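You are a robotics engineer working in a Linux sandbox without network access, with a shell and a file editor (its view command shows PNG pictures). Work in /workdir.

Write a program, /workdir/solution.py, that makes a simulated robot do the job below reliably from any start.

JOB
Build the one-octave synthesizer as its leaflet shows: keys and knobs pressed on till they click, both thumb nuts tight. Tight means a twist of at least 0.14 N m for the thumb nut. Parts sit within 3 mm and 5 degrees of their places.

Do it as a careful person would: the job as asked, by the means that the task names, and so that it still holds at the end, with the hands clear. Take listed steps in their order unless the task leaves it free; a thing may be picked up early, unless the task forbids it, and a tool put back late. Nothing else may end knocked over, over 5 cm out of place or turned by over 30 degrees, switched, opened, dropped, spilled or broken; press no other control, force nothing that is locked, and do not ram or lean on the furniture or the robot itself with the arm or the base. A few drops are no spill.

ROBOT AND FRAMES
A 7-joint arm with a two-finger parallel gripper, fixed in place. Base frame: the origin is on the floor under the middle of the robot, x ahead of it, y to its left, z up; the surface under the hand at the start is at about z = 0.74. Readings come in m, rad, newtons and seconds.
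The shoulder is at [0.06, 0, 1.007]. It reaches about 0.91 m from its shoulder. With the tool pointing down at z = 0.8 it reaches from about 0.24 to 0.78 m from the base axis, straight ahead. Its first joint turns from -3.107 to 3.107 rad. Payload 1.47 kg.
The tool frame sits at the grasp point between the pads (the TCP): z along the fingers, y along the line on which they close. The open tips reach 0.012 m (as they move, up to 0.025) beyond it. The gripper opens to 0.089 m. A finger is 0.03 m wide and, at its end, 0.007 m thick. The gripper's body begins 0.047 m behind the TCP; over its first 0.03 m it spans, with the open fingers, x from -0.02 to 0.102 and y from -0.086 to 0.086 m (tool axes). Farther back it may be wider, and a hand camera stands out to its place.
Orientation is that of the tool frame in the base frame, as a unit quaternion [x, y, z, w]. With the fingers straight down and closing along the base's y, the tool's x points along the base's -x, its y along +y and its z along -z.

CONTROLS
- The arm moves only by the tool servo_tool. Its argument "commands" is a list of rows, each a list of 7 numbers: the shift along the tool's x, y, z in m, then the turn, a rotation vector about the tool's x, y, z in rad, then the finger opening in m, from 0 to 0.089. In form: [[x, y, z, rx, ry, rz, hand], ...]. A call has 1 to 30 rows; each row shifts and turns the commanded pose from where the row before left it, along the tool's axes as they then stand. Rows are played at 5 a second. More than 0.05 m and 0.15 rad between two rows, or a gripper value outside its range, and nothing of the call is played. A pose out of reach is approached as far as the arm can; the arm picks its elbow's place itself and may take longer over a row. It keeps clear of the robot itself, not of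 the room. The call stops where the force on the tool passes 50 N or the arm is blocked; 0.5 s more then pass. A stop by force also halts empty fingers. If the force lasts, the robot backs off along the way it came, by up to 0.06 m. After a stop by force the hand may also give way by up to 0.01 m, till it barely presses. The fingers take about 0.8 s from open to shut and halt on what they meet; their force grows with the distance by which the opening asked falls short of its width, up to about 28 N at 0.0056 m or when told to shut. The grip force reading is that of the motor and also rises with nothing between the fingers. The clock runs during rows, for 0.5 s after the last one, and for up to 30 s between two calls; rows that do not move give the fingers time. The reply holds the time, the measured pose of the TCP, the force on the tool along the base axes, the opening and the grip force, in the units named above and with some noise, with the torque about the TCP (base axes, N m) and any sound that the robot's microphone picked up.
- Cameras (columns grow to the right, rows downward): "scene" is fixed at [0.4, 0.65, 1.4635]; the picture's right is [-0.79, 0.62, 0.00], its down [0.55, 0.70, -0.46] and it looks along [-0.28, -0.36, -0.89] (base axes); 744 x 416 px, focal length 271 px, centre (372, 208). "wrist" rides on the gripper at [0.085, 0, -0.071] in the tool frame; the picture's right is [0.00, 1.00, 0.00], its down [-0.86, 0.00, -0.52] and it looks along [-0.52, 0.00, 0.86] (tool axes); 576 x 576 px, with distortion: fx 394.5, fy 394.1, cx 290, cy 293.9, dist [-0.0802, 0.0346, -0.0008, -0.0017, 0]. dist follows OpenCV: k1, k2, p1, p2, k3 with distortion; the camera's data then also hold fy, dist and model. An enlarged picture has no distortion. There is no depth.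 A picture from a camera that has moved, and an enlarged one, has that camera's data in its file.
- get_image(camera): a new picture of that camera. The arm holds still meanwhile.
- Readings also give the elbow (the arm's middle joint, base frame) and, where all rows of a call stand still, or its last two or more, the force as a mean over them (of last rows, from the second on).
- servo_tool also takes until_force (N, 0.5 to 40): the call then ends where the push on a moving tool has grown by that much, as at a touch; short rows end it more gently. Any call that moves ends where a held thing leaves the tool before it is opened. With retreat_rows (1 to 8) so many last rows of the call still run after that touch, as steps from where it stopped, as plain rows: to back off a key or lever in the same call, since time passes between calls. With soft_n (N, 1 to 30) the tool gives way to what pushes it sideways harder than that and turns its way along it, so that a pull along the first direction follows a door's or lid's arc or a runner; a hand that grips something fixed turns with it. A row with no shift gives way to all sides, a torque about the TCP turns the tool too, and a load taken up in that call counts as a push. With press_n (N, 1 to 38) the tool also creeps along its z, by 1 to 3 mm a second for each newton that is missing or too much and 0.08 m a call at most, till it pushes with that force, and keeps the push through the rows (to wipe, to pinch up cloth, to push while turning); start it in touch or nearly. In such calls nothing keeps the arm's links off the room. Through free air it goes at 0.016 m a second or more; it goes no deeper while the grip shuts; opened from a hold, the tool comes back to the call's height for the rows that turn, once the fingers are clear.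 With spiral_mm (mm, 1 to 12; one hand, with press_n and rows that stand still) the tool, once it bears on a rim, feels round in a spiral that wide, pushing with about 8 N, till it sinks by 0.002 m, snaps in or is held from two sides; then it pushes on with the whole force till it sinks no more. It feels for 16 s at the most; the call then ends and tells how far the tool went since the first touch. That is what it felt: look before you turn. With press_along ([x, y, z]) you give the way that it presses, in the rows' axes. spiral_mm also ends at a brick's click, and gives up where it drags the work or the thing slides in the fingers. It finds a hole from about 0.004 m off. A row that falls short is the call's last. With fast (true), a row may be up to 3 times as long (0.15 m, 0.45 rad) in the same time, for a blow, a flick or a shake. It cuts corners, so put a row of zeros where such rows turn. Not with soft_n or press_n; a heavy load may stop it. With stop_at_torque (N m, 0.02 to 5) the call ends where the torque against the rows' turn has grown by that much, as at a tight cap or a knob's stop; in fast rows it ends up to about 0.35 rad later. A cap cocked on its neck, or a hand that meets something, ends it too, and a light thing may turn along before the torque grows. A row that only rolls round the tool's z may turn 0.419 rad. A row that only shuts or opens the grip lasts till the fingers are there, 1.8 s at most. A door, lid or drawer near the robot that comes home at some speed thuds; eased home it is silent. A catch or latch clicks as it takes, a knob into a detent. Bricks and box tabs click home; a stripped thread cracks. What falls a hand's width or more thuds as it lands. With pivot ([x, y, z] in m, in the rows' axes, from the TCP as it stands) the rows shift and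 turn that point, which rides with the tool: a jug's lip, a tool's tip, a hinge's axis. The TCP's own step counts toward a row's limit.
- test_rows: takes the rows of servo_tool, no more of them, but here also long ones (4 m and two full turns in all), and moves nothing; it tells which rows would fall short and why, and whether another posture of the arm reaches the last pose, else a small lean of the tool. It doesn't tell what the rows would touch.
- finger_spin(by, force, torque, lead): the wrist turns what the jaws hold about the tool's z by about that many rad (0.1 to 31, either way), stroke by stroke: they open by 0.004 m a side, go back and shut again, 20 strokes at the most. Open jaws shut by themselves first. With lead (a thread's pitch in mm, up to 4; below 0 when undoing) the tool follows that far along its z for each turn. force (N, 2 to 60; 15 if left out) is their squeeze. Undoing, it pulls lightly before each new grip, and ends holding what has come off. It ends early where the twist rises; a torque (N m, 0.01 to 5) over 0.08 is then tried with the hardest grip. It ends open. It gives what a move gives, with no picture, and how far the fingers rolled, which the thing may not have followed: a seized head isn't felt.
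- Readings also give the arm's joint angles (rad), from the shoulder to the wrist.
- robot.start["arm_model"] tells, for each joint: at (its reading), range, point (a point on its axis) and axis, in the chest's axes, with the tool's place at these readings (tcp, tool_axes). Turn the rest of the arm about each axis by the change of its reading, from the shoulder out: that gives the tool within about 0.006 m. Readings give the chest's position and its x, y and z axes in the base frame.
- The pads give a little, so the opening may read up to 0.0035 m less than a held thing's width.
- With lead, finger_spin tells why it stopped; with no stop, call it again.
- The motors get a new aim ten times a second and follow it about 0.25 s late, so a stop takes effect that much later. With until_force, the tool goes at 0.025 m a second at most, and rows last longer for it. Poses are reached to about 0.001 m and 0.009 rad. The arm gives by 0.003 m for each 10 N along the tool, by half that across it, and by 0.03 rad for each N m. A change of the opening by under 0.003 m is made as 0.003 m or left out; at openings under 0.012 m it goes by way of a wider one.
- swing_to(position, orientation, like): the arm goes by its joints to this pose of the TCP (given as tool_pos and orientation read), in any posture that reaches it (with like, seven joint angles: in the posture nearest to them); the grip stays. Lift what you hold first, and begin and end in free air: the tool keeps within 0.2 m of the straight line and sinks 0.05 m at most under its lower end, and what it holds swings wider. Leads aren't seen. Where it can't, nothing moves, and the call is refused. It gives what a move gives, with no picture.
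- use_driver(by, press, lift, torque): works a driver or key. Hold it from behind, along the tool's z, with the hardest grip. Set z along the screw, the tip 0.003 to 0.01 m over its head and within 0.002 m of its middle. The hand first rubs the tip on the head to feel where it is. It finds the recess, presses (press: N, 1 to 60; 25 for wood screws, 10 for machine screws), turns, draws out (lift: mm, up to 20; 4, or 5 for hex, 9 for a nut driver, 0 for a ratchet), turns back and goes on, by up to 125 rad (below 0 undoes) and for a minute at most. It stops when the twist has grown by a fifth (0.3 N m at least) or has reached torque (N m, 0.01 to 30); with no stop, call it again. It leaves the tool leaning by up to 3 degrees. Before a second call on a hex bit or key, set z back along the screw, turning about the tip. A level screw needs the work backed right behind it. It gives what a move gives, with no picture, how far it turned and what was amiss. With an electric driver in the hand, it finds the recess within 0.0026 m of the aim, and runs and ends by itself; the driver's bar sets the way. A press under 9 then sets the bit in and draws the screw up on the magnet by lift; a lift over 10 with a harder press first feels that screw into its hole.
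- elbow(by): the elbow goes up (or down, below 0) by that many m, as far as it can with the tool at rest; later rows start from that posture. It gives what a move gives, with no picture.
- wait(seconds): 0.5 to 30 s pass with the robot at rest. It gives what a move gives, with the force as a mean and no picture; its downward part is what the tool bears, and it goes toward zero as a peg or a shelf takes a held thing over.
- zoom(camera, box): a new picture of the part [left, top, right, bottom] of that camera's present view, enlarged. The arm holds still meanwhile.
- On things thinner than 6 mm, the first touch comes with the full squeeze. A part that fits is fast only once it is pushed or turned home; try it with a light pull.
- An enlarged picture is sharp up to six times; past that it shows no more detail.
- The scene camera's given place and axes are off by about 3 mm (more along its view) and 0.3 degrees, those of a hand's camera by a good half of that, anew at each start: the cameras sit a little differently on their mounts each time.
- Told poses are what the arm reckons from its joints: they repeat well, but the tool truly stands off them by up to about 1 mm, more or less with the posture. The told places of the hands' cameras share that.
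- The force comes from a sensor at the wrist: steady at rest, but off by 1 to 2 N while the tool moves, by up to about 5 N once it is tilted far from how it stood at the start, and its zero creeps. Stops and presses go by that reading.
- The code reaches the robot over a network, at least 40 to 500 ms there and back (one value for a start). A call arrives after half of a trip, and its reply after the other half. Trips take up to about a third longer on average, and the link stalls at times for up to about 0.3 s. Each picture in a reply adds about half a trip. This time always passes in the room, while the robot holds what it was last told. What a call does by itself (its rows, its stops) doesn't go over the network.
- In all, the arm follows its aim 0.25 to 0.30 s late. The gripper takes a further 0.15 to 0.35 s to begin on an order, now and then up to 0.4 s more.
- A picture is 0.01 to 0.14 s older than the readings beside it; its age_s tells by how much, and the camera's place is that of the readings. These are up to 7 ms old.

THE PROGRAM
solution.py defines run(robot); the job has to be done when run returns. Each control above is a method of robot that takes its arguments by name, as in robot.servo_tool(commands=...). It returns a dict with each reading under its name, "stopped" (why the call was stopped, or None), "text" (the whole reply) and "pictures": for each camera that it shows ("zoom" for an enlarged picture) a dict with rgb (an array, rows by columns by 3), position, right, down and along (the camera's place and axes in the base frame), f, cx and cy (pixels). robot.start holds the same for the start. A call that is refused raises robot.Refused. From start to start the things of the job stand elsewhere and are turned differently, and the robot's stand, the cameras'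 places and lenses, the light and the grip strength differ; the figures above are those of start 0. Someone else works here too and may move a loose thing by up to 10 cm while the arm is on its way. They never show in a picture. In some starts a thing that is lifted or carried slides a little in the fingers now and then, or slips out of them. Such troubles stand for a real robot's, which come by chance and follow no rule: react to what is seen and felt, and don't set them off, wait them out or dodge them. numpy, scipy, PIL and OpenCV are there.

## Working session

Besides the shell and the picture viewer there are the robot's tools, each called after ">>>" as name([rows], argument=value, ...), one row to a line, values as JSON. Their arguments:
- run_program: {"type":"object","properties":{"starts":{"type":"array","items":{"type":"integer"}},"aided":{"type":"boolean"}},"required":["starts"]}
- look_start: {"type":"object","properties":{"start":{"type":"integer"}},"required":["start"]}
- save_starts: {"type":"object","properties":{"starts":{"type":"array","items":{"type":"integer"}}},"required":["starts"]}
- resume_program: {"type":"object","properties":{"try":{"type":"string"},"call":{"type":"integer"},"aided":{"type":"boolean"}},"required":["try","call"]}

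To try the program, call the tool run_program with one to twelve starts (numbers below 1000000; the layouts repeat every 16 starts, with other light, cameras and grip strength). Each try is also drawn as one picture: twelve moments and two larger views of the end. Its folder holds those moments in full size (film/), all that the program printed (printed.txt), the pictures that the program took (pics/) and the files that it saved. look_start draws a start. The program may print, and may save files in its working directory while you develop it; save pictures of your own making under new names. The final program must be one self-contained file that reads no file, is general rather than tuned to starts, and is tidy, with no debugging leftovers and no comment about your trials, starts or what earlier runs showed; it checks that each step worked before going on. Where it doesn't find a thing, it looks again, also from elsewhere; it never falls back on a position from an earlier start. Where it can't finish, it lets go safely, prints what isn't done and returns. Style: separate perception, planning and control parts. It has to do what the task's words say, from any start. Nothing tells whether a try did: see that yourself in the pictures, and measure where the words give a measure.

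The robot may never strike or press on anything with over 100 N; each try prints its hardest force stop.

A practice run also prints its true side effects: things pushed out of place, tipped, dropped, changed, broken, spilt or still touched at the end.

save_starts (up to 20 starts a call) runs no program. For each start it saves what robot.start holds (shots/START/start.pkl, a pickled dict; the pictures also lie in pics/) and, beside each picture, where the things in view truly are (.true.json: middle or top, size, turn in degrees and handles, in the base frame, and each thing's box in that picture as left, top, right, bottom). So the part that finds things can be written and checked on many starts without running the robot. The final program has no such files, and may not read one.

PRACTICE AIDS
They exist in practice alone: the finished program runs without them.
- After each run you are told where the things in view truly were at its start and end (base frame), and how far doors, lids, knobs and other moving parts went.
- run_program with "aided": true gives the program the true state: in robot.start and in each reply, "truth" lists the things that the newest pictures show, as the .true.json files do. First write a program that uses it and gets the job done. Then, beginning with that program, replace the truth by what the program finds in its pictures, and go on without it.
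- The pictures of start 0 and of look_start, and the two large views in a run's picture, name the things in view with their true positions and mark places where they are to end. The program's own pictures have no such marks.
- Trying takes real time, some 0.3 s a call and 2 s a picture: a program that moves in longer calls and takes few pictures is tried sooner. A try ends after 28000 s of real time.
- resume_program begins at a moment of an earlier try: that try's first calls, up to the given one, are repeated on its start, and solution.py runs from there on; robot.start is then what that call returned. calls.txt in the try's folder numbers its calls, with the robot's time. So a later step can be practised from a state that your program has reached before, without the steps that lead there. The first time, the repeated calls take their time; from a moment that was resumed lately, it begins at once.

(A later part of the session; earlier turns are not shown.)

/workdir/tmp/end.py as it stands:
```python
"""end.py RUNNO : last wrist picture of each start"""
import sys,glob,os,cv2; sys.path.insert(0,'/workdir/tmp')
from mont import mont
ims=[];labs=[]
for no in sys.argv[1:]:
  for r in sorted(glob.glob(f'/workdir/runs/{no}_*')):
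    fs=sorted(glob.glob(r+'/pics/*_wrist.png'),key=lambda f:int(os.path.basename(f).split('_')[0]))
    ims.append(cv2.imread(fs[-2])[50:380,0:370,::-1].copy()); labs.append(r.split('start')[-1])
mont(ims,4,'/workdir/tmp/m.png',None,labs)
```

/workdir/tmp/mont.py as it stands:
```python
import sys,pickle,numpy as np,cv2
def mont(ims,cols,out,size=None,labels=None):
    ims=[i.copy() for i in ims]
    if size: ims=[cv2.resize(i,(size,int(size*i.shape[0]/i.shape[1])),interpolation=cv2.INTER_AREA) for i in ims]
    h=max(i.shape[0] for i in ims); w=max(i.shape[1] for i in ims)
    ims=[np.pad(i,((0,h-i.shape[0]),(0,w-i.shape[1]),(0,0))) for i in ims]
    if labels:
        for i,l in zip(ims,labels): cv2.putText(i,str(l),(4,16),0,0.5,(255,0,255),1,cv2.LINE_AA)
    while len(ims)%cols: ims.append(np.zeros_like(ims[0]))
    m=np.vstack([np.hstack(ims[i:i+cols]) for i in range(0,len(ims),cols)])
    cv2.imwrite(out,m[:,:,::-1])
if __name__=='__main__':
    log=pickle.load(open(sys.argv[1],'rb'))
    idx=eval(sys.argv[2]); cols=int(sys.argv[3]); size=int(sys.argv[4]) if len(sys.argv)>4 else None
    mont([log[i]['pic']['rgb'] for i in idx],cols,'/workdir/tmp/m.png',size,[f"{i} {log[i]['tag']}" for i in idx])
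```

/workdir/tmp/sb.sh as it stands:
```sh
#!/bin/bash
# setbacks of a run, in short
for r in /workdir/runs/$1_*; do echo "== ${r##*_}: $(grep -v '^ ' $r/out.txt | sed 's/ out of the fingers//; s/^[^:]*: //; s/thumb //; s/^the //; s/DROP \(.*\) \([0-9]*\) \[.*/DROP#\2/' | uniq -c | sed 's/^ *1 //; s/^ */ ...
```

>>> run_program(starts=[1074,1075,1076,1077,1078,1080], aided=true)

```text
start 1074: the program ran to its end; ended at 2417 s after 1399 calls; force stops 0; side effects: none; picture: runs/029_start1074/film.png
truly, at the start (base frame, m): knob panel middle [0.654, 0.128, 0.746], turned -48.0 degrees; black piano key middle [0.838, -0.001, 0.746], turned -48.0 degrees; black piano key middle [0.435, 0.163, 0.746], turned -50.0 degrees; black piano key middle [0.87, 0.218, 0.746], turned 36.0 degrees; black piano key middle [0.608, 0.001, 0.746], turned 65.0 degrees; black piano key middle [0.512, 0.04, 0.746], turned 22.0 degrees; white cf piano key middle [0.397, 0.542, 0.749], turned -23.0 degrees; white dga piano key middle [0.256, 0.505, 0.749], turned -47.0 degrees; white eb piano key middle [0.265, 0.366, 0.749], turned -46.0 degrees; white cf piano key middle [0.08, 0.492, 0.749], turned -77.0 degrees; white dga piano key middle [0.271, 0.587, 0.749], turned -41.0 degrees; white dga piano key middle [0.561, 0.399, 0.749], turned -126.0 degrees; white eb piano key middle [0.254, 0.671, 0.749], turned -45.0 degrees; white end piano key middle [0.257, 0.437, 0.749], turned -39.0 degrees; thumb nut middle [0.373, 0.25, 0.747], turned 139.0 degrees; thumb nut middle [0.276, 0.285, 0.747], turned -86.0 degrees
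truly, at the end (base frame, m): knob panel middle [0.496, 0.367, 0.781], turned -45.0 degrees; black piano key middle [0.497, 0.302, 0.77], turned -45.0 degrees; black piano key middle [0.414, 0.385, 0.77], turned -45.0 degrees; black piano key middle [0.48, 0.319, 0.77], turned -45.0 degrees; black piano key middle [0.464, 0.336, 0.77], turned -44.0 degrees; black piano key middle [0.43, 0.369, 0.77], turned -45.0 degrees; white cf piano key middle [0.39, 0.378, 0.765], turned -45.0 degrees; white dga piano key middle [0.407, 0.362, 0.765], turned -45.0 degrees; white eb piano key middle [0.423, 0.345, 0.765], turned -45.0 degrees; white cf piano key middle [0.44, 0.329, 0.765], turned -45.0 degrees; white dga piano key middle [0.456, 0.312, 0.765], turned -45.0 degrees; white dga piano key middle [0.473, 0.295, 0.765], turned -45.0 degrees; white eb piano key middle [0.49, 0.279, 0.765], turned -45.0 degrees; white end piano key middle [0.506, 0.262, 0.765], turned -45.0 degrees; thumb nut middle [0.575, 0.296, 0.794], turned -39.0 degrees; thumb nut middle [0.424, 0.447, 0.794], turned -134.0 degrees
white key 6 (A): the DGA key slipped out of the fingers | DROP thumb nut 1003 [-86.   6. 105.] | left thumb nut: the thumb nut slipped out of the fingers | right thumb nut: the thumb nut isn't where it was seen | The synthesizer is built. | cpu 162.296138305

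start 1075: the program ran to its end; ended at 2547 s after 1373 calls; force stops 0; side effects: none; picture: runs/029_start1075/film.png
truly, at the start (base frame, m): knob panel middle [0.58, 0.166, 0.746], turned -49.0 degrees; black piano key middle [0.262, 0.3, 0.746], turned 31.0 degrees; black piano key middle [0.569, 0.037, 0.746], turned 114.0 degrees; black piano key middle [0.809, 0.278, 0.746], turned -123.0 degrees; black piano key middle [0.703, 0.194, 0.746], turned -131.0 degrees; black piano key middle [0.708, 0.027, 0.746], turned -43.0 degrees; white cf piano key middle [0.336, 0.591, 0.749], turned -46.0 degrees; white dga piano key middle [0.135, 0.569, 0.749], turned -109.0 degrees; white eb piano key middle [0.221, 0.705, 0.749], turned -45.0 degrees; white cf piano key middle [0.055, 0.494, 0.749], turned -132.0 degrees; white dga piano key middle [0.292, 0.713, 0.749], turned -39.0 degrees; white dga piano key middle [0.373, 0.542, 0.749], turned -48.0 degrees; white eb piano key middle [0.301, 0.638, 0.749], turned -39.0 degrees; white end piano key middle [0.166, 0.427, 0.749], turned 153.0 degrees; thumb nut middle [0.407, 0.177, 0.747], turned -36.0 degrees; thumb nut middle [0.338, 0.223, 0.747], turned 161.0 degrees
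truly, at the end (base frame, m): knob panel middle [0.46, 0.404, 0.781], turned -45.0 degrees; black piano key middle [0.446, 0.355, 0.77], turned -45.0 degrees; black piano key middle [0.396, 0.405, 0.77], turned -45.0 degrees; black piano key middle [0.429, 0.372, 0.77], turned -45.0 degrees; black piano key middle [0.379, 0.422, 0.77], turned -46.0 degrees; black piano key middle [0.462, 0.339, 0.77], turned -45.0 degrees; white cf piano key middle [0.355, 0.415, 0.765], turned -45.0 degrees; white dga piano key middle [0.372, 0.398, 0.765], turned -45.0 degrees; white eb piano key middle [0.455, 0.315, 0.765], turned -45.0 degrees; white cf piano key middle [0.405, 0.365, 0.765], turned -45.0 degrees; white dga piano key middle [0.422, 0.348, 0.765], turned -45.0 degrees; white dga piano key middle [0.438, 0.332, 0.765], turned -45.0 degrees; white eb piano key middle [0.389, 0.382, 0.765], turned -45.0 degrees; white end piano key middle [0.472, 0.298, 0.765], turned -45.0 degrees; thumb nut middle [0.54, 0.332, 0.794], turned -48.0 degrees; thumb nut middle [0.39, 0.483, 0.794], turned 144.0 degrees
DROP yellow knob 1162 [ 70. -35. 100.] | yellow knob: the yellow knob slipped out of the fingers | DROP green knob 1252 [ 42.  52. 104.] | green knob: the green knob slipped out of the fingers | The synthesizer is built. | cpu 155.27992573999998

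start 1076: the program ran to its end; ended at 3357 s after 1747 calls; force stops 0; side effects: none; picture: runs/029_start1076/film.png
truly, at the start (base frame, m): knob panel middle [0.471, -0.444, 0.746], turned -92.0 degrees; black piano key middle [0.38, -0.525, 0.746], turned -108.0 degrees; black piano key middle [0.346, -0.383, 0.746], turned -162.0 degrees; black piano key middle [0.348, -0.297, 0.746], turned 102.0 degrees; black piano key middle [0.399, -0.438, 0.746], turned 176.0 degrees; black piano key middle [0.562, -0.531, 0.746], turned -30.0 degrees; white cf piano key middle [0.264, 0.007, 0.749], turned -176.0 degrees; white dga piano key middle [0.384, 0.269, 0.749], turned 66.0 degrees; white eb piano key middle [0.36, 0.009, 0.749], turned -87.0 degrees; white cf piano key middle [0.401, 0.104, 0.749], turned -92.0 degrees; white dga piano key middle [0.564, 0.157, 0.749], turned 10.0 degrees; white dga piano key middle [0.55, 0.033, 0.749], turned -98.0 degrees; white eb piano key middle [0.516, 0.266, 0.749], turned -105.0 degrees; white end piano key middle [0.443, 0.18, 0.749], turned 119.0 degrees; thumb nut middle [0.34, -0.217, 0.747], turned 142.0 degrees; thumb nut middle [0.296, -0.384, 0.747], turned 132.0 degrees
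truly, at the end (base frame, m): knob panel middle [0.51, -0.14, 0.781], turned -89.0 degrees; black piano key middle [0.465, -0.163, 0.77], turned -90.0 degrees; black piano key middle [0.465, -0.093, 0.77], turned -90.0 degrees; black piano key middle [0.465, -0.069, 0.77], turned -90.0 degrees; black piano key middle [0.465, -0.14, 0.77], turned -90.0 degrees; black piano key middle [0.465, -0.187, 0.77], turned -90.0 degrees; white cf piano key middle [0.444, -0.128, 0.765], turned -90.0 degrees; white dga piano key middle [0.444, -0.152, 0.765], turned -90.0 degrees; white eb piano key middle [0.443, -0.105, 0.765], turned -90.0 degrees; white cf piano key middle [0.443, -0.058, 0.765], turned -90.0 degrees; white dga piano key middle [0.444, -0.175, 0.765], turned -90.0 degrees; white dga piano key middle [0.443, -0.081, 0.765], turned -89.0 degrees; white eb piano key middle [0.444, -0.199, 0.765], turned -90.0 degrees; white end piano key middle [0.444, -0.222, 0.765], turned -90.0 degrees; thumb nut middle [0.516, -0.033, 0.794], turned 140.0 degrees; thumb nut middle [0.516, -0.246, 0.794], turned 78.0 degrees
DROP green knob 1539 [ 69.  61. 135.] | green knob: the green knob slipped out of the fingers | DROP blue knob 1611 [257. -56. 104.] | blue knob: the blue knob slipped out of the fingers | The synthesizer is built. | cpu 226.505877552

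start 1077: the program ran to its end; ended at 3430 s after 1725 calls; force stops 0; side effects: none; picture: runs/029_start1077/film.png
truly, at the start (base frame, m): knob panel middle [0.639, 0.132, 0.746], turned -48.0 degrees; black piano key middle [0.746, 0.147, 0.746], turned 3.0 degrees; black piano key middle [0.629, 0.013, 0.746], turned -71.0 degrees; black piano key middle [0.698, -0.044, 0.746], turned -34.0 degrees; black piano key middle [0.669, 0.31, 0.746], turned 168.0 degrees; black piano key middle [0.768, 0.262, 0.746], turned -19.0 degrees; white cf piano key middle [0.208, 0.663, 0.749], turned -47.0 degrees; white dga piano key middle [0.183, 0.445, 0.749], turned -41.0 degrees; white eb piano key middle [0.325, 0.279, 0.749], turned 43.0 degrees; white cf piano key middle [0.092, 0.519, 0.749], turned -81.0 degrees; white dga piano key middle [0.358, 0.642, 0.749], turned 28.0 degrees; white dga piano key middle [0.399, 0.503, 0.749], turned -44.0 degrees; white eb piano key middle [0.32, 0.531, 0.749], turned -63.0 degrees; white end piano key middle [0.282, 0.377, 0.749], turned -46.0 degrees; thumb nut middle [0.573, 0.389, 0.747], turned 14.0 degrees; thumb nut middle [0.27, 0.43, 0.747], turned 82.0 degrees
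truly, at the end (base frame, m): knob panel middle [0.495, 0.366, 0.781], turned -45.0 degrees; black piano key middle [0.48, 0.318, 0.77], turned -45.0 degrees; black piano key middle [0.414, 0.385, 0.77], turned -45.0 degrees; black piano key middle [0.497, 0.301, 0.77], turned -45.0 degrees; black piano key middle [0.431, 0.368, 0.77], turned -45.0 degrees; black piano key middle [0.464, 0.335, 0.77], turned -45.0 degrees; white cf piano key middle [0.44, 0.328, 0.765], turned -45.0 degrees; white dga piano key middle [0.407, 0.361, 0.765], turned -45.0 degrees; white eb piano key middle [0.423, 0.345, 0.765], turned -45.0 degrees; white cf piano key middle [0.39, 0.378, 0.765], turned -45.0 degrees; white dga piano key middle [0.457, 0.311, 0.765], turned -45.0 degrees; white dga piano key middle [0.473, 0.294, 0.765], turned -45.0 degrees; white eb piano key middle [0.49, 0.278, 0.765], turned -45.0 degrees; white end piano key middle [0.506, 0.261, 0.765], turned -46.0 degrees; thumb nut middle [0.575, 0.295, 0.794], turned -135.0 degrees; thumb nut middle [0.425, 0.446, 0.794], turned 144.0 degrees
left thumb nut: the thumb nut slipped out of the fingers | left thumb nut: the thumb nut slipped out of the fingers | DROP blue knob 1618 [ 45.  72. 130.] | blue knob: the blue knob slipped out of the fingers | The synthesizer is built. | cpu 223.07107560699998

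start 1078: the program ran to its end; ended at 2873 s after 1602 calls; force stops 0; side effects: none; picture: runs/029_start1078/film.png
truly, at the start (base frame, m): knob panel middle [0.432, -0.351, 0.746], turned -99.0 degrees; black piano key middle [0.311, -0.136, 0.746], turned -43.0 degrees; black piano key middle [0.31, -0.317, 0.746], turned 58.0 degrees; black piano key middle [0.436, -0.573, 0.746], turned -50.0 degrees; black piano key middle [0.321, -0.423, 0.746], turned 30.0 degrees; black piano key middle [0.561, -0.412, 0.746], turned 152.0 degrees; white cf piano key middle [0.546, 0.129, 0.749], turned 95.0 degrees; white dga piano key middle [0.466, 0.281, 0.749], turned -98.0 degrees; white eb piano key middle [0.408, 0.145, 0.749], turned -161.0 degrees; white cf piano key middle [0.323, 0.242, 0.749], turned 178.0 degrees; white dga piano key middle [0.697, 0.269, 0.749], turned -166.0 degrees; white dga piano key middle [0.582, -0.016, 0.749], turned 0.0 degrees; white eb piano key middle [0.532, 0.185, 0.749], turned -86.0 degrees; white end piano key middle [0.3, 0.052, 0.749], turned -171.0 degrees; thumb nut middle [0.332, 0.152, 0.747], turned -27.0 degrees; thumb nut middle [0.61, -0.243, 0.747], turned -48.0 degrees
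truly, at the end (base frame, m): knob panel middle [0.51, -0.089, 0.781], turned -91.0 degrees; black piano key middle [0.466, -0.018, 0.77], turned -91.0 degrees; black piano key middle [0.466, -0.042, 0.77], turned -90.0 degrees; black piano key middle [0.465, -0.136, 0.77], turned -90.0 degrees; black piano key middle [0.465, -0.112, 0.77], turned -90.0 degrees; black piano key middle [0.465, -0.089, 0.77], turned -90.0 degrees; white cf piano key middle [0.444, -0.077, 0.765], turned -90.0 degrees; white dga piano key middle [0.444, -0.03, 0.765], turned -90.0 degrees; white eb piano key middle [0.444, -0.053, 0.765], turned -90.0 degrees; white cf piano key middle [0.444, -0.006, 0.765], turned -90.0 degrees; white dga piano key middle [0.443, -0.124, 0.765], turned -90.0 degrees; white dga piano key middle [0.443, -0.1, 0.765], turned -90.0 degrees; white eb piano key middle [0.443, -0.147, 0.765], turned -91.0 degrees; white end piano key middle [0.443, -0.171, 0.765], turned -90.0 degrees; thumb nut middle [0.515, -0.195, 0.794], turned -90.0 degrees; thumb nut middle [0.517, 0.018, 0.794], turned -20.0 degrees
DROP DGA key 1080 [-24. -31. 116.] | white key 6 (A): the DGA key slipped out of the fingers | DROP panel 1242 [ 11.  21. 127.] | panel: the panel slipped out of the fingers | The synthesizer is built. | cpu 271.71939475199997

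start 1080: the program ran to its end; ended at 2746 s after 1591 calls; force stops 0; side effects: none; picture: runs/029_start1080/film.png
truly, at the start (base frame, m): knob panel middle [0.554, 0.006, 0.746], turned -94.0 degrees; black piano key middle [0.433, -0.053, 0.746], turned -54.0 degrees; black piano key middle [0.349, 0.185, 0.746], turned 4.0 degrees; black piano key middle [0.411, -0.146, 0.746], turned 79.0 degrees; black piano key middle [0.311, -0.036, 0.746], turned -146.0 degrees; black piano key middle [0.42, 0.11, 0.746], turned -85.0 degrees; white cf piano key middle [0.571, 0.463, 0.749], turned -59.0 degrees; white dga piano key middle [0.461, 0.646, 0.749], turned 87.0 degrees; white eb piano key middle [0.39, 0.565, 0.749], turned 49.0 degrees; white cf piano key middle [0.507, 0.697, 0.749], turned 86.0 degrees; white dga piano key middle [0.424, 0.428, 0.749], turned -75.0 degrees; white dga piano key middle [0.608, 0.625, 0.749], turned 91.0 degrees; white eb piano key middle [0.625, 0.54, 0.749], turned -99.0 degrees; white end piano key middle [0.331, 0.424, 0.749], turned 8.0 degrees; thumb nut middle [0.426, 0.491, 0.747], turned -81.0 degrees; thumb nut middle [0.505, -0.173, 0.747], turned -55.0 degrees
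truly, at the end (base frame, m): knob panel middle [0.561, 0.26, 0.781], turned -90.0 degrees; black piano key middle [0.516, 0.26, 0.77], turned -90.0 degrees; black piano key middle [0.516, 0.307, 0.77], turned -90.0 degrees; black piano key middle [0.516, 0.236, 0.77], turned -89.0 degrees; black piano key middle [0.516, 0.213, 0.77], turned -89.0 degrees; black piano key middle [0.516, 0.33, 0.77], turned -89.0 degrees; white cf piano key middle [0.494, 0.271, 0.765], turned -90.0 degrees; white dga piano key middle [0.494, 0.224, 0.765], turned -90.0 degrees; white eb piano key middle [0.494, 0.295, 0.765], turned -90.0 degrees; white cf piano key middle [0.494, 0.342, 0.765], turned -90.0 degrees; white dga piano key middle [0.494, 0.318, 0.765], turned -90.0 degrees; white dga piano key middle [0.494, 0.248, 0.765], turned -90.0 degrees; white eb piano key middle [0.494, 0.201, 0.765], turned -90.0 degrees; white end piano key middle [0.495, 0.177, 0.765], turned -89.0 degrees; thumb nut middle [0.566, 0.366, 0.794], turned -177.0 degrees; thumb nut middle [0.567, 0.153, 0.794], turned -45.0 degrees
DROP thumb nut 1329 [301.  17.  88.] | right thumb nut: the thumb nut slipped out of the fingers | DROP yellow knob 1448 [126.  84.  92.] | yellow knob: the yellow knob slipped out of the fingers | The synthesizer is built. | cpu 200.56735168
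```

```bash
cd /workdir && ls && ls bak
```

```text
bak
build.py
pics
runs
shots
solution.py
src
start0
tmp
src_018
src_020
src_021
src_023
src_025
src_027
src_028
```

```bash
cd /workdir && bash tmp/sb.sh 029 2>&1 | cut -c1-220 | head -80; awk 'length>120' src/[a-y]_*.py; wc -l src/*.py
```

```text
== start1074: DROP#307|black key slipped|black key isn't where it was seen|DROP#489|CF key slipped|DROP#635|CF key slipped|DROP#759|DGA key slipped|DROP#1003|nut slipped|nut isn't where it was seen|The synthesizer is bui
== start1075: fingers met something beside the black key|DROP#323|black key slipped|DROP#518|DGA key slipped|DROP#678|DGA key slipped|DROP#903|panel slipped|DROP#1073|red knob slipped|DROP#1162|yellow knob slipped|DROP#1
== start1076: DROP#114|black key slipped|DROP#644|DGA key slipped|DROP#808|EB key slipped|DROP#951|panel slipped|DROP#1124|nut slipped|no red knob is in sight|2 red knob isn't where it was seen|red knob was hemmed in|DRO
== start1077: 2 black key slipped|DROP#231|black key slipped|DROP#368|black key slipped|DROP#489|black key slipped|DROP#694|DGA key slipped|DROP#763|EB key slipped|DROP#848|CF key slipped|DROP#1037|DGA key slipped|DROP#1
== start1078: DROP#110|black key slipped|DROP#213|black key slipped|fingers didn't get the black key|DROP#384|black key slipped|there is no free way|DROP#620|CF key slipped|DROP#704|DGA key slipped|DROP#788|EB key slippe
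== start1080: fingers didn't get the black key|DROP#422|CF key slipped|DGA key slipped|DROP#640|DGA key slipped|CF key slipped|DROP#902|2 DGA key slipped|DROP#1036|DGA key slipped|DROP#1219|panel slipped|DROP#1329|nut sl
   243 src/a_geometry.py
   165 src/b_kit.py
   229 src/c_view.py
   556 src/d_find.py
   453 src/e_plan.py
   157 src/f_control.py
   439 src/g_job.py
    95 src/z_dev.py
  2337 total
```

```bash
cd /workdir && mkdir -p bak/src_029 && cp src/*.py bak/src_029/ && python3 tmp/end.py 029
```

```text
(no output)
```

View /workdir/tmp/m.png

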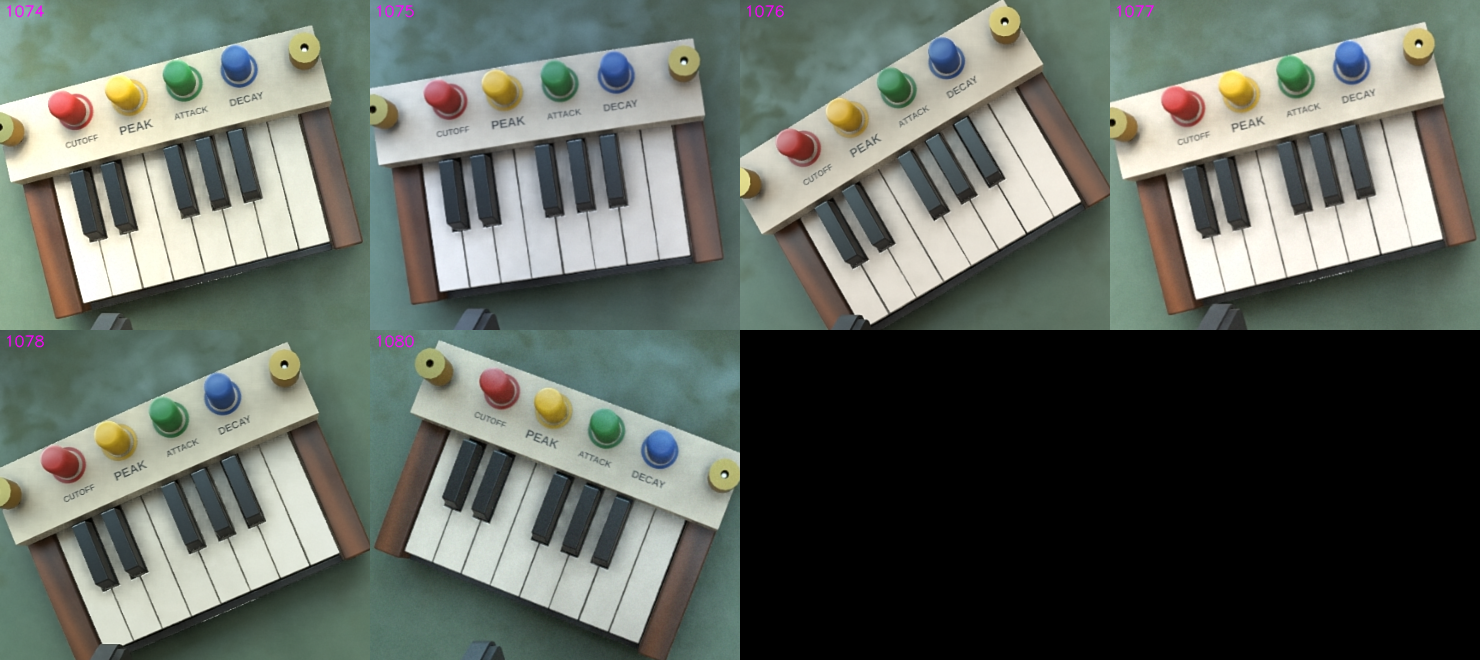

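```bash
cd /workdir && cat build.py && python3 build.py final && wc solution.py && python3 -m py_compile solution.py && sed -n 1,420p solution.py
```

```text
import glob,sys
files=sorted(glob.glob('/workdir/src/[a-y]_*.py'))+([] if 'final' in sys.argv else ['/workdir/src/z_dev.py'])+[a for a in sys.argv[1:] if a.endswith('.py')]
open('/workdir/solution.py','w').write(''.join(open(f).read() for f in files))
  2242  13291 113236 solution.py
"""Builds the one-octave synthesizer from the parts that lie on the table.

The file has five parts: geometry, the kit, perception, planning and control; the job itself comes last.
Poses are 4 x 4 matrices in the base frame. Lengths are in metres, except in the drawings of shapes (mm).
"""
import re
from collections import Counter
from contextlib import suppress
from dataclasses import dataclass, replace
from functools import cache, cached_property
from itertools import product

import cv2
import numpy as np
from scipy import ndimage
from scipy.optimize import least_squares
from scipy.spatial.transform import Rotation

# ======================================================================================================
# Geometry
# ======================================================================================================

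MM = 0.001
DEG = np.pi / 180
TABLE_Z = 0.7402
TABLE_SIZE = 1.0, 0.68
UP = np.array([0.0, 0.0, 1.0])


def shift(x=0.0, y=0.0, z=0.0):
    pose = np.eye(4)
    pose[:3, 3] = x, y, z
    return pose


def turn(x=0.0, y=0.0, z=0.0):
    """The pose that turns by the rotation vector (x, y, z)."""
    pose = np.eye(4)
    pose[:3, :3] = cv2.Rodrigues(np.array([x, y, z], float))[0]
    return pose


def nudge(twist):
    return shift(*twist[:3]) @ turn(*twist[3:])


def inverse(pose):
    result = np.eye(4)
    result[:3, :3] = pose[:3, :3].T
    result[:3, 3] = -pose[:3, 3] @ pose[:3, :3]
    return result


def trued(pose):
    """The pose without the rounding errors that pile up in a rotation matrix."""
    return shift(*pose[:3, 3]) @ turn(*Rotation.from_matrix(pose[:3, :3]).as_rotvec())


def transform(pose, points):
    return np.asarray(points) @ pose[:3, :3].T + pose[:3, 3]


def difference(start, end):
    """The shift and the rotation vector that lead from one pose to another, in the axes of the first."""
    step = inverse(start) @ end
    return np.r_[step[:3, 3], Rotation.from_matrix(step[:3, :3]).as_rotvec()]


def gap(start, end):
    """The distance and the angle between two poses."""
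    twist = difference(start, end)
    return np.linalg.norm(twist[:3]), np.linalg.norm(twist[3:])


def heading(vector):
    return np.arctan2(vector[1], vector[0])


def wrap(angle):
    return (angle + np.pi) % (2 * np.pi) - np.pi


def unit(vectors):
    return vectors / (np.linalg.norm(vectors, axis=-1, keepdims=True) + 1e-12)


def upending(axis):
    """The least turn that makes an axis point up."""
    return turn(*Rotation.align_vectors([UP], [axis])[0].as_rotvec())


def hand_down(yaw, pitch=0.0):
    """The tool pointing down with its camera side along `yaw`; a pitch above zero raises the camera."""
    return turn(z=yaw) @ turn(x=np.pi) @ turn(y=pitch)


class Solid:
    """A convex body between a lower and an upper outline, both counter-clockwise seen from above.

    Its upright edges may be `rounded` and its top edges `domed`; such edges only show where they are its outline.
    """

    def __init__(self, lower, upper, z0, z1, rounded=False, domed=False):
        n = len(lower)
        low, high = np.c_[lower, np.full(n, z0)] * MM, np.c_[upper, np.full(n, z1)] * MM
        sides = unit(np.cross(np.roll(low, -1, 0) - low, high - low))
        self.drawing = lower, upper, z0, z1, rounded, domed
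        self.corners = np.vstack([low, high])
        self.normals = np.vstack([sides, -UP, UP])
        self.offsets = np.r_[(sides * low).sum(1), -z0 * MM, z1 * MM]
        self.edges = []
        for i in range(n):
            j = (i + 1) % n
            self.edges += [(low[i], low[j], sides[i], -UP, False), (high[i], high[j], sides[i], UP, domed),
                           (low[j], high[j], sides[i], sides[j], rounded)]

    def moved(self, x, y, z):
        lower, upper, z0, z1, *finish = self.drawing
        return Solid(lower + (x, y), upper + (x, y), z0 + z, z1 + z, *finish)

    def distance(self, points):
        """How far the points are outside the farthest face; negative inside."""
        return (points @ self.normals.T - self.offsets).max(-1)

    def hides(self, points, eye):
        """Tells for each point whether its line of sight passes through the solid."""
        outside = points @ self.normals.T - self.offsets + 0.1 * MM
        rate = (eye - points) @ self.normals.T
        crossing = -outside / np.where(np.abs(rate) < 1e-12, 1e-12, rate)
        enter = np.where(rate < 0, crossing, 0).max(1)
        leave = np.where(rate >= 0, crossing, 1).min(1)
        return np.maximum(enter, 0) < leave


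def rectangle(x0, x1, y0, y1):
    return np.array([[x0, y0], [x1, y0], [x1, y1], [x0, y1]], float)


def box(x0, x1, y0, y1, z0, z1):
    return Solid(rectangle(x0, x1, y0, y1), rectangle(x0, x1, y0, y1), z0, z1)


def cylinder(x, y, radius, z0, z1, top_radius=None):
    angles = np.linspace(0, 2 * np.pi, 24 if radius > 3 else 12, endpoint=False)
    circle = np.c_[np.cos(angles), np.sin(angles)]
    return Solid([x, y] + radius * circle, [x, y] + (top_radius or radius) * circle, z0, z1, True, bool(top_radius))


class Shape:
    """Solids, and circles drawn on them, with points along all edges that a camera can see."""

    def __init__(self, solids, circles=(), spacing=2.0):
        self.solids, self.circles = solids, circles
        self.corners = np.vstack([solid.corners for solid in solids])
        self.low, self.high = self.corners.min(0), self.corners.max(0)
        self.centre = (self.low + self.high) / 2
        samples = []
        for solid in solids:
            own = np.vstack([self._sample(*edge, spacing * MM) for edge in solid.edges])
            for other in solids:
                if other is not solid:
                    own = own[other.distance(own[:, :3]) > 0.01 * MM]
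            samples.append(own)
        for x, y, z, radius in circles:
            rim = cylinder(x, y, radius, z - 1, z).edges[1::3] if z else cylinder(x, y, radius, 0, 1).edges[::3]
            for start, end, _, normal, _ in rim:
                samples.append(self._sample(start, end, normal, normal, False, spacing * MM))
        samples = np.vstack(samples)
        self.points, self.tangents, self.face_a, self.face_b = np.split(samples[:, :12], 4, axis=1)
        self.rounded = samples[:, 12] > 0

    def contains(self, points):
        return np.min([solid.distance(points) for solid in self.solids], axis=0) < 0.2 * MM

    @cached_property
    def bulk(self):
        """Points that fill the shape evenly."""
        counts = np.int32((self.high - self.low) / (2 * MM)) + 2
        points = np.stack(np.meshgrid(*map(np.linspace, self.low, self.high, counts)), -1).reshape(-1, 3)
        return points[self.contains(points)]

    @staticmethod
    def _sample(start, end, face_a, face_b, rounded, spacing):
        count = max(1, round(np.linalg.norm(end - start) / spacing))
        points = start + np.outer((np.arange(count) + 0.5) / count, end - start)
        return np.c_[points, np.tile(np.r_[unit(end - start), face_a, face_b, rounded], (count, 1))]


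@dataclass(eq=False)
class Thing:
    """A shape at a place."""
    kind: str
    shape: Shape
    pose: np.ndarray
    evidence: float = 0.0  # that it points the way its pose says, where its shape doesn't tell

    @property
    def centre(self):
        return transform(self.pose, self.shape.centre)

    @property
    def corners(self):
        return transform(self.pose, self.shape.corners)

    @property
    def points(self):
        return transform(self.pose, self.shape.points)

    @property
    def upright(self):
        return self.pose[2, 2] > 0.97

    @property
    def grounded(self):
        """Tells whether it lies on the table, rather than on or against something."""
        return np.abs(self.pose[2, :3]).max() > np.cos(6.5 * DEG) and self.corners[:, 2].min() < TABLE_Z + 3 * MM

    def at(self, pose):
        return replace(self, pose=pose)

    def moved(self, offset):
        return self.at(shift(*offset) @ self.pose)

    def levelled(self):
        """The thing turned about its centre so that the axis nearest to upright is upright."""
        axis = self.pose[:3, np.abs(self.pose[2, :3]).argmax()]
        return self.at(shift(*self.centre) @ upending(axis * np.sign(axis[2])) @ shift(*-self.centre) @ self.pose)

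    def hides(self, points, eye):
        """Tells for each point whether its line of sight passes through the thing."""
        points, eye = (transform(inverse(self.pose), place) for place in (points, eye))
        hidden = np.zeros(len(points), bool)
        for solid in self.shape.solids:
            hidden[~hidden] = solid.hides(points[~hidden], eye)
        return hidden

    def distance(self, points, far=0.1):
        """How near the nearest of the points comes, up to `far`."""
        local = transform(inverse(self.pose), points)
        local = local[((local > self.shape.low - far) & (local < self.shape.high + far)).all(1)]
        return min(solid.distance(local).min(initial=far) for solid in self.shape.solids) if len(local) else far


# ======================================================================================================
# The kit. In the case's frame x runs to the right along the keyboard and y to the back, with the origin
# on the table under the middle of the rear row of pins. A part's origin is the middle of its underside.
# ======================================================================================================

KEY_PITCH = 23.5
BLACK_X = [(i - 3) * KEY_PITCH for i in (0, 1, 3, 4, 5)]
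WHITE_X = [(i - 3.5) * KEY_PITCH for i in range(8)]
WHITE_ORDER = ["CF key", "DGA key", "EB key", "CF key", "DGA key", "DGA key", "EB key", "END key"]
KNOB_X = {"red knob": -60, "yellow knob": -20, "green knob": 20, "blue knob": 60}
STUD_X = [-106.5, 106.5]
ROUND = ["thumb nut", *KNOB_X]


def white_key(tail_left, tail_right):
    return Shape([box(-11.25, 11.25, -57.25, -15.7, 0, 18), box(tail_left, tail_right, -15.7, 57.25, 0, 18)])


def black_key():
    cap = Solid(rectangle(-6, 6, -35.75, 13.3), rectangle(-5.2, 5.2, -31.75, 13.3), 18, 28)
    return Shape([box(-6, 6, -35.75, 35.75, 0, 18), cap])


def knob():
    solids = [cylinder(0, 0, 9.6, 0, 14.8, top_radius=9.6), cylinder(0, 0, 9.5, 14.8, 17.8, top_radius=7.2)]
    return Shape(solids, [(0, 0, 0, 3)])


def panel():
    rings = [(x, 9, 12, radius) for x in KNOB_X.values() for radius in (4, 10.5, 13)]
    return Shape([box(-117.5, 117.5, -28, 28, 0, 12)], rings + [(x, 6, 12, 3.1) for x in STUD_X], spacing=3)


def empty_case():
    walls = [box(-117.5, -95.5, -109.5, 50.5, 0, 35), box(95.5, 117.5, -109.5, 50.5, 0, 35),
             box(-95.4, 95.4, 14, 50.5, 0, 35), box(-95.4, 95.4, -109.5, -104.5, 0, 22),
             box(-95.4, 95.4, -104.5, 14, 0, 16)]
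    pins = [cylinder(x, y, 2, 16, 25) for xs, ys in ((WHITE_X, (0, -83)), (BLACK_X, (0, -48)))
            for x in xs for y in ys]
    posts = [cylinder(x, 30, 3, 35, 58) for x in KNOB_X.values()] + [cylinder(x, 27, 2.5, 35, 57) for x in STUD_X]
    return Shape(walls + pins + posts, spacing=3)


SHAPES = {"case": empty_case(), "panel": panel(), "black key": black_key(), "CF key": white_key(-11.25, 4.75),
          "DGA key": white_key(-4.75, 4.75), "EB key": white_key(-4.75, 11.25),
          "END key": Shape([box(-11.25, 11.25, -57.25, 57.25, 0, 18)]),
          "thumb nut": Shape([cylinder(0, 0, 10.5, 4, 15), cylinder(0, 0, 6.3, 0, 4)],
                             [(0, 0, 0, 2.8), (0, 0, 15, 2.8)]),
          **{kind: knob() for kind in KNOB_X}}
# The room that the leaflet takes up; it leans back from the line y = 0.
LEAFLET = Shape([Solid(rectangle(-211, 211, -9, 200), rectangle(-232, 232, 147, 200), 0, 270)], spacing=12)


@dataclass(frozen=True)
class Fitting:
    """How a kind of part is held and put on. Heights are those of its underside above the table, in mm."""
    pinch: tuple  # where the finger tips hold it, in its own frame
    yaws: tuple  # the directions of the camera side in that frame, in degrees
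    hover: float  # just clear of everything under it
    engaged: float  # it only gets this low with its holes on their pins
    release: float
    press_y: float = 0  # where it is pressed, from its middle
    forces: tuple = ()  # the pushes to try until it clicks


ANY_WAY = tuple(range(90, 450, 30))
FITTINGS = {"black key": Fitting((0, 0, 15), (90,), 36, 24.5, 20, -8, (12, 18, 26)),
            "panel": Fitting((0, 0, 6), (0, 180), 65, 50, 40.5, -14),
            "thumb nut": Fitting((0, 0, 4), ANY_WAY, 64, 55, 50.5),
            **dict.fromkeys(WHITE_ORDER, Fitting((0, -33, 12.5), (90,), 48, 24.5, 22, -33, (14, 20, 28))),
            **dict.fromkeys(KNOB_X, Fitting((0, 0, 4), ANY_WAY, 65, 54, 49.5, 0, (24, 30, 36)))}


@dataclass(frozen=True)
class Step:
    name: str
    kind: str
    place: tuple  # in the case's frame, mm

    def pose(self, case, height=None):
        """The part's pose in its place, or at a height straight above it."""
        x, y, z = self.place
        return case.pose @ shift(x * MM, y * MM, (z if height is None else height) * MM)


STEPS = [*(Step(f"black key {i + 1}", "black key", (x, -24, 16)) for i, x in enumerate(BLACK_X)),
         *(Step(f"white key {i + 1} ({note})", kind, (x, -45.5, 16))
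           for i, (note, kind, x) in enumerate(zip("CDEFGABC", WHITE_ORDER, WHITE_X))),
         Step("panel", "panel", (0, 21, 35)),
         *(Step(f"{side} thumb nut", "thumb nut", (x, 27, 47)) for side, x in zip(("left", "right"), STUD_X)),
         *(Step(kind, kind, (x, 30, 48)) for kind, x in KNOB_X.items())]


@cache
def assembly(count):
    """The case with the parts of the first steps on it."""
    solids, circles = list(SHAPES["case"].solids), []
    for step in STEPS[:count]:
        solids += [solid.moved(*step.place) for solid in SHAPES[step.kind].solids]
        circles += [np.add(circle, (*step.place, 0)) for circle in SHAPES[step.kind].circles if circle[2]]
    return Shape(solids, circles, spacing=3)


def lying(thing, x, y, yaw=0.0):
    """The thing turned by `yaw` and set on the table with its centre over (x, y)."""
    thing = thing.at(turn(z=yaw) @ thing.pose)
    return thing.moved([*(x, y) - thing.centre[:2], TABLE_Z - thing.corners[:, 2].min()])


def tipped_flat(thing):
    """The thing as it lies after tipping over its lowest edge on to the nearest face."""
    flat = lying(thing.levelled(), *thing.centre[:2])
    low = thing.corners[:, 2] < thing.corners[:, 2].min() + MM
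    return flat.moved((thing.corners - flat.corners)[low].mean(0) * (1, 1, 0))


def settled(thing):
    """The thing tilted and lowered till it rests on the table."""
    thing = thing.levelled()
    middle = transform(thing.pose, thing.shape.bulk.mean(0))
    corners = thing.corners - middle
    slopes = np.array(list(product(np.arange(-20, 21) / 200, repeat=2)))
    heights = (-corners[:, 2] - slopes @ corners[:, :2].T).max(1)
    best = np.argmin(heights + 0.5 * MM * np.linalg.norm(slopes, axis=1))
    tilted = thing.at(inverse(upending([*-slopes[best], 1])) @ thing.pose)
    return lying(tilted, *thing.centre[:2])


@cache
def rests(kind, fallen=False):
    """A thing of this kind in each of the ways in which it is laid out, or in which it can lie after a fall."""
    rolls = [0, 90, -90] if kind == "black key" else [0]
    if fallen:
        rolls = [0, 90, 180] if kind in ROUND else [0, 90, -90, 180]
    things = [Thing(kind, SHAPES[kind], turn(y=roll * DEG)) for roll in rolls]
    return [settled(thing) if kind in WHITE_ORDER else thing for thing in things]


def tip_length(opening):
    """How far the finger tips reach beyond the TCP."""
    return np.interp(opening / MM, [0, 12, 22, 35, 56, 72, 89], [24.3, 25.2, 25.3, 24.6, 21.9, 17.9, 12.5]) * MM


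@cache
def hand_shape(opening):
    """The hand in the tool's frame, for an opening in whole millimetres."""
    tip, inner = tip_length(opening * MM) / MM, opening / 2
    elbow = 53 + 0.375 * opening
    solids = [box(-22, 32, -52, 52, -75, -47), box(-22, 32, -52, 52, -150, -75), cylinder(0, 0, 46, -260, -130),
              box(-55, -22, -19, 19, -118, -76), box(32, 100, -15, 15, -105, -62), box(100, 112, -15, 15, -105, -72)]
    for side in (-1, 1):
        def outline(half_width, near, far):
            return rectangle(-half_width, half_width, *sorted([side * near, side * far]))

        solids += [Solid(outline(15, inner, inner + 7), outline(15, inner, inner + 7), tip - 13, tip),
                   Solid(outline(14, inner, inner + 18), outline(14, inner, inner + 13.5), tip - 36, tip - 13),
                   Solid(outline(16, 15, elbow), outline(15, inner + 1, inner + 19), -45, tip - 36),
                   Solid(outline(16, 15, elbow), outline(16, 15, elbow), -68, -45)]
    return Shape(solids, spacing=5)


def hand(pose, opening):
    return Thing("hand", hand_shape(round(opening / MM)), pose)


# ======================================================================================================
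# Perception
# ======================================================================================================

class View:
    """A picture with its camera. `mount` corrects the camera's told place, in the camera's own axes."""

    def __init__(self, picture, mount):
        self.rgb = picture["rgb"]
        self.hand, self.load = None, []  # the hand and what it holds, where they stood for the picture
        self.size = np.array(self.rgb.shape[1::-1])
        axes = np.array([picture["right"], picture["down"], picture["along"]]).T
```

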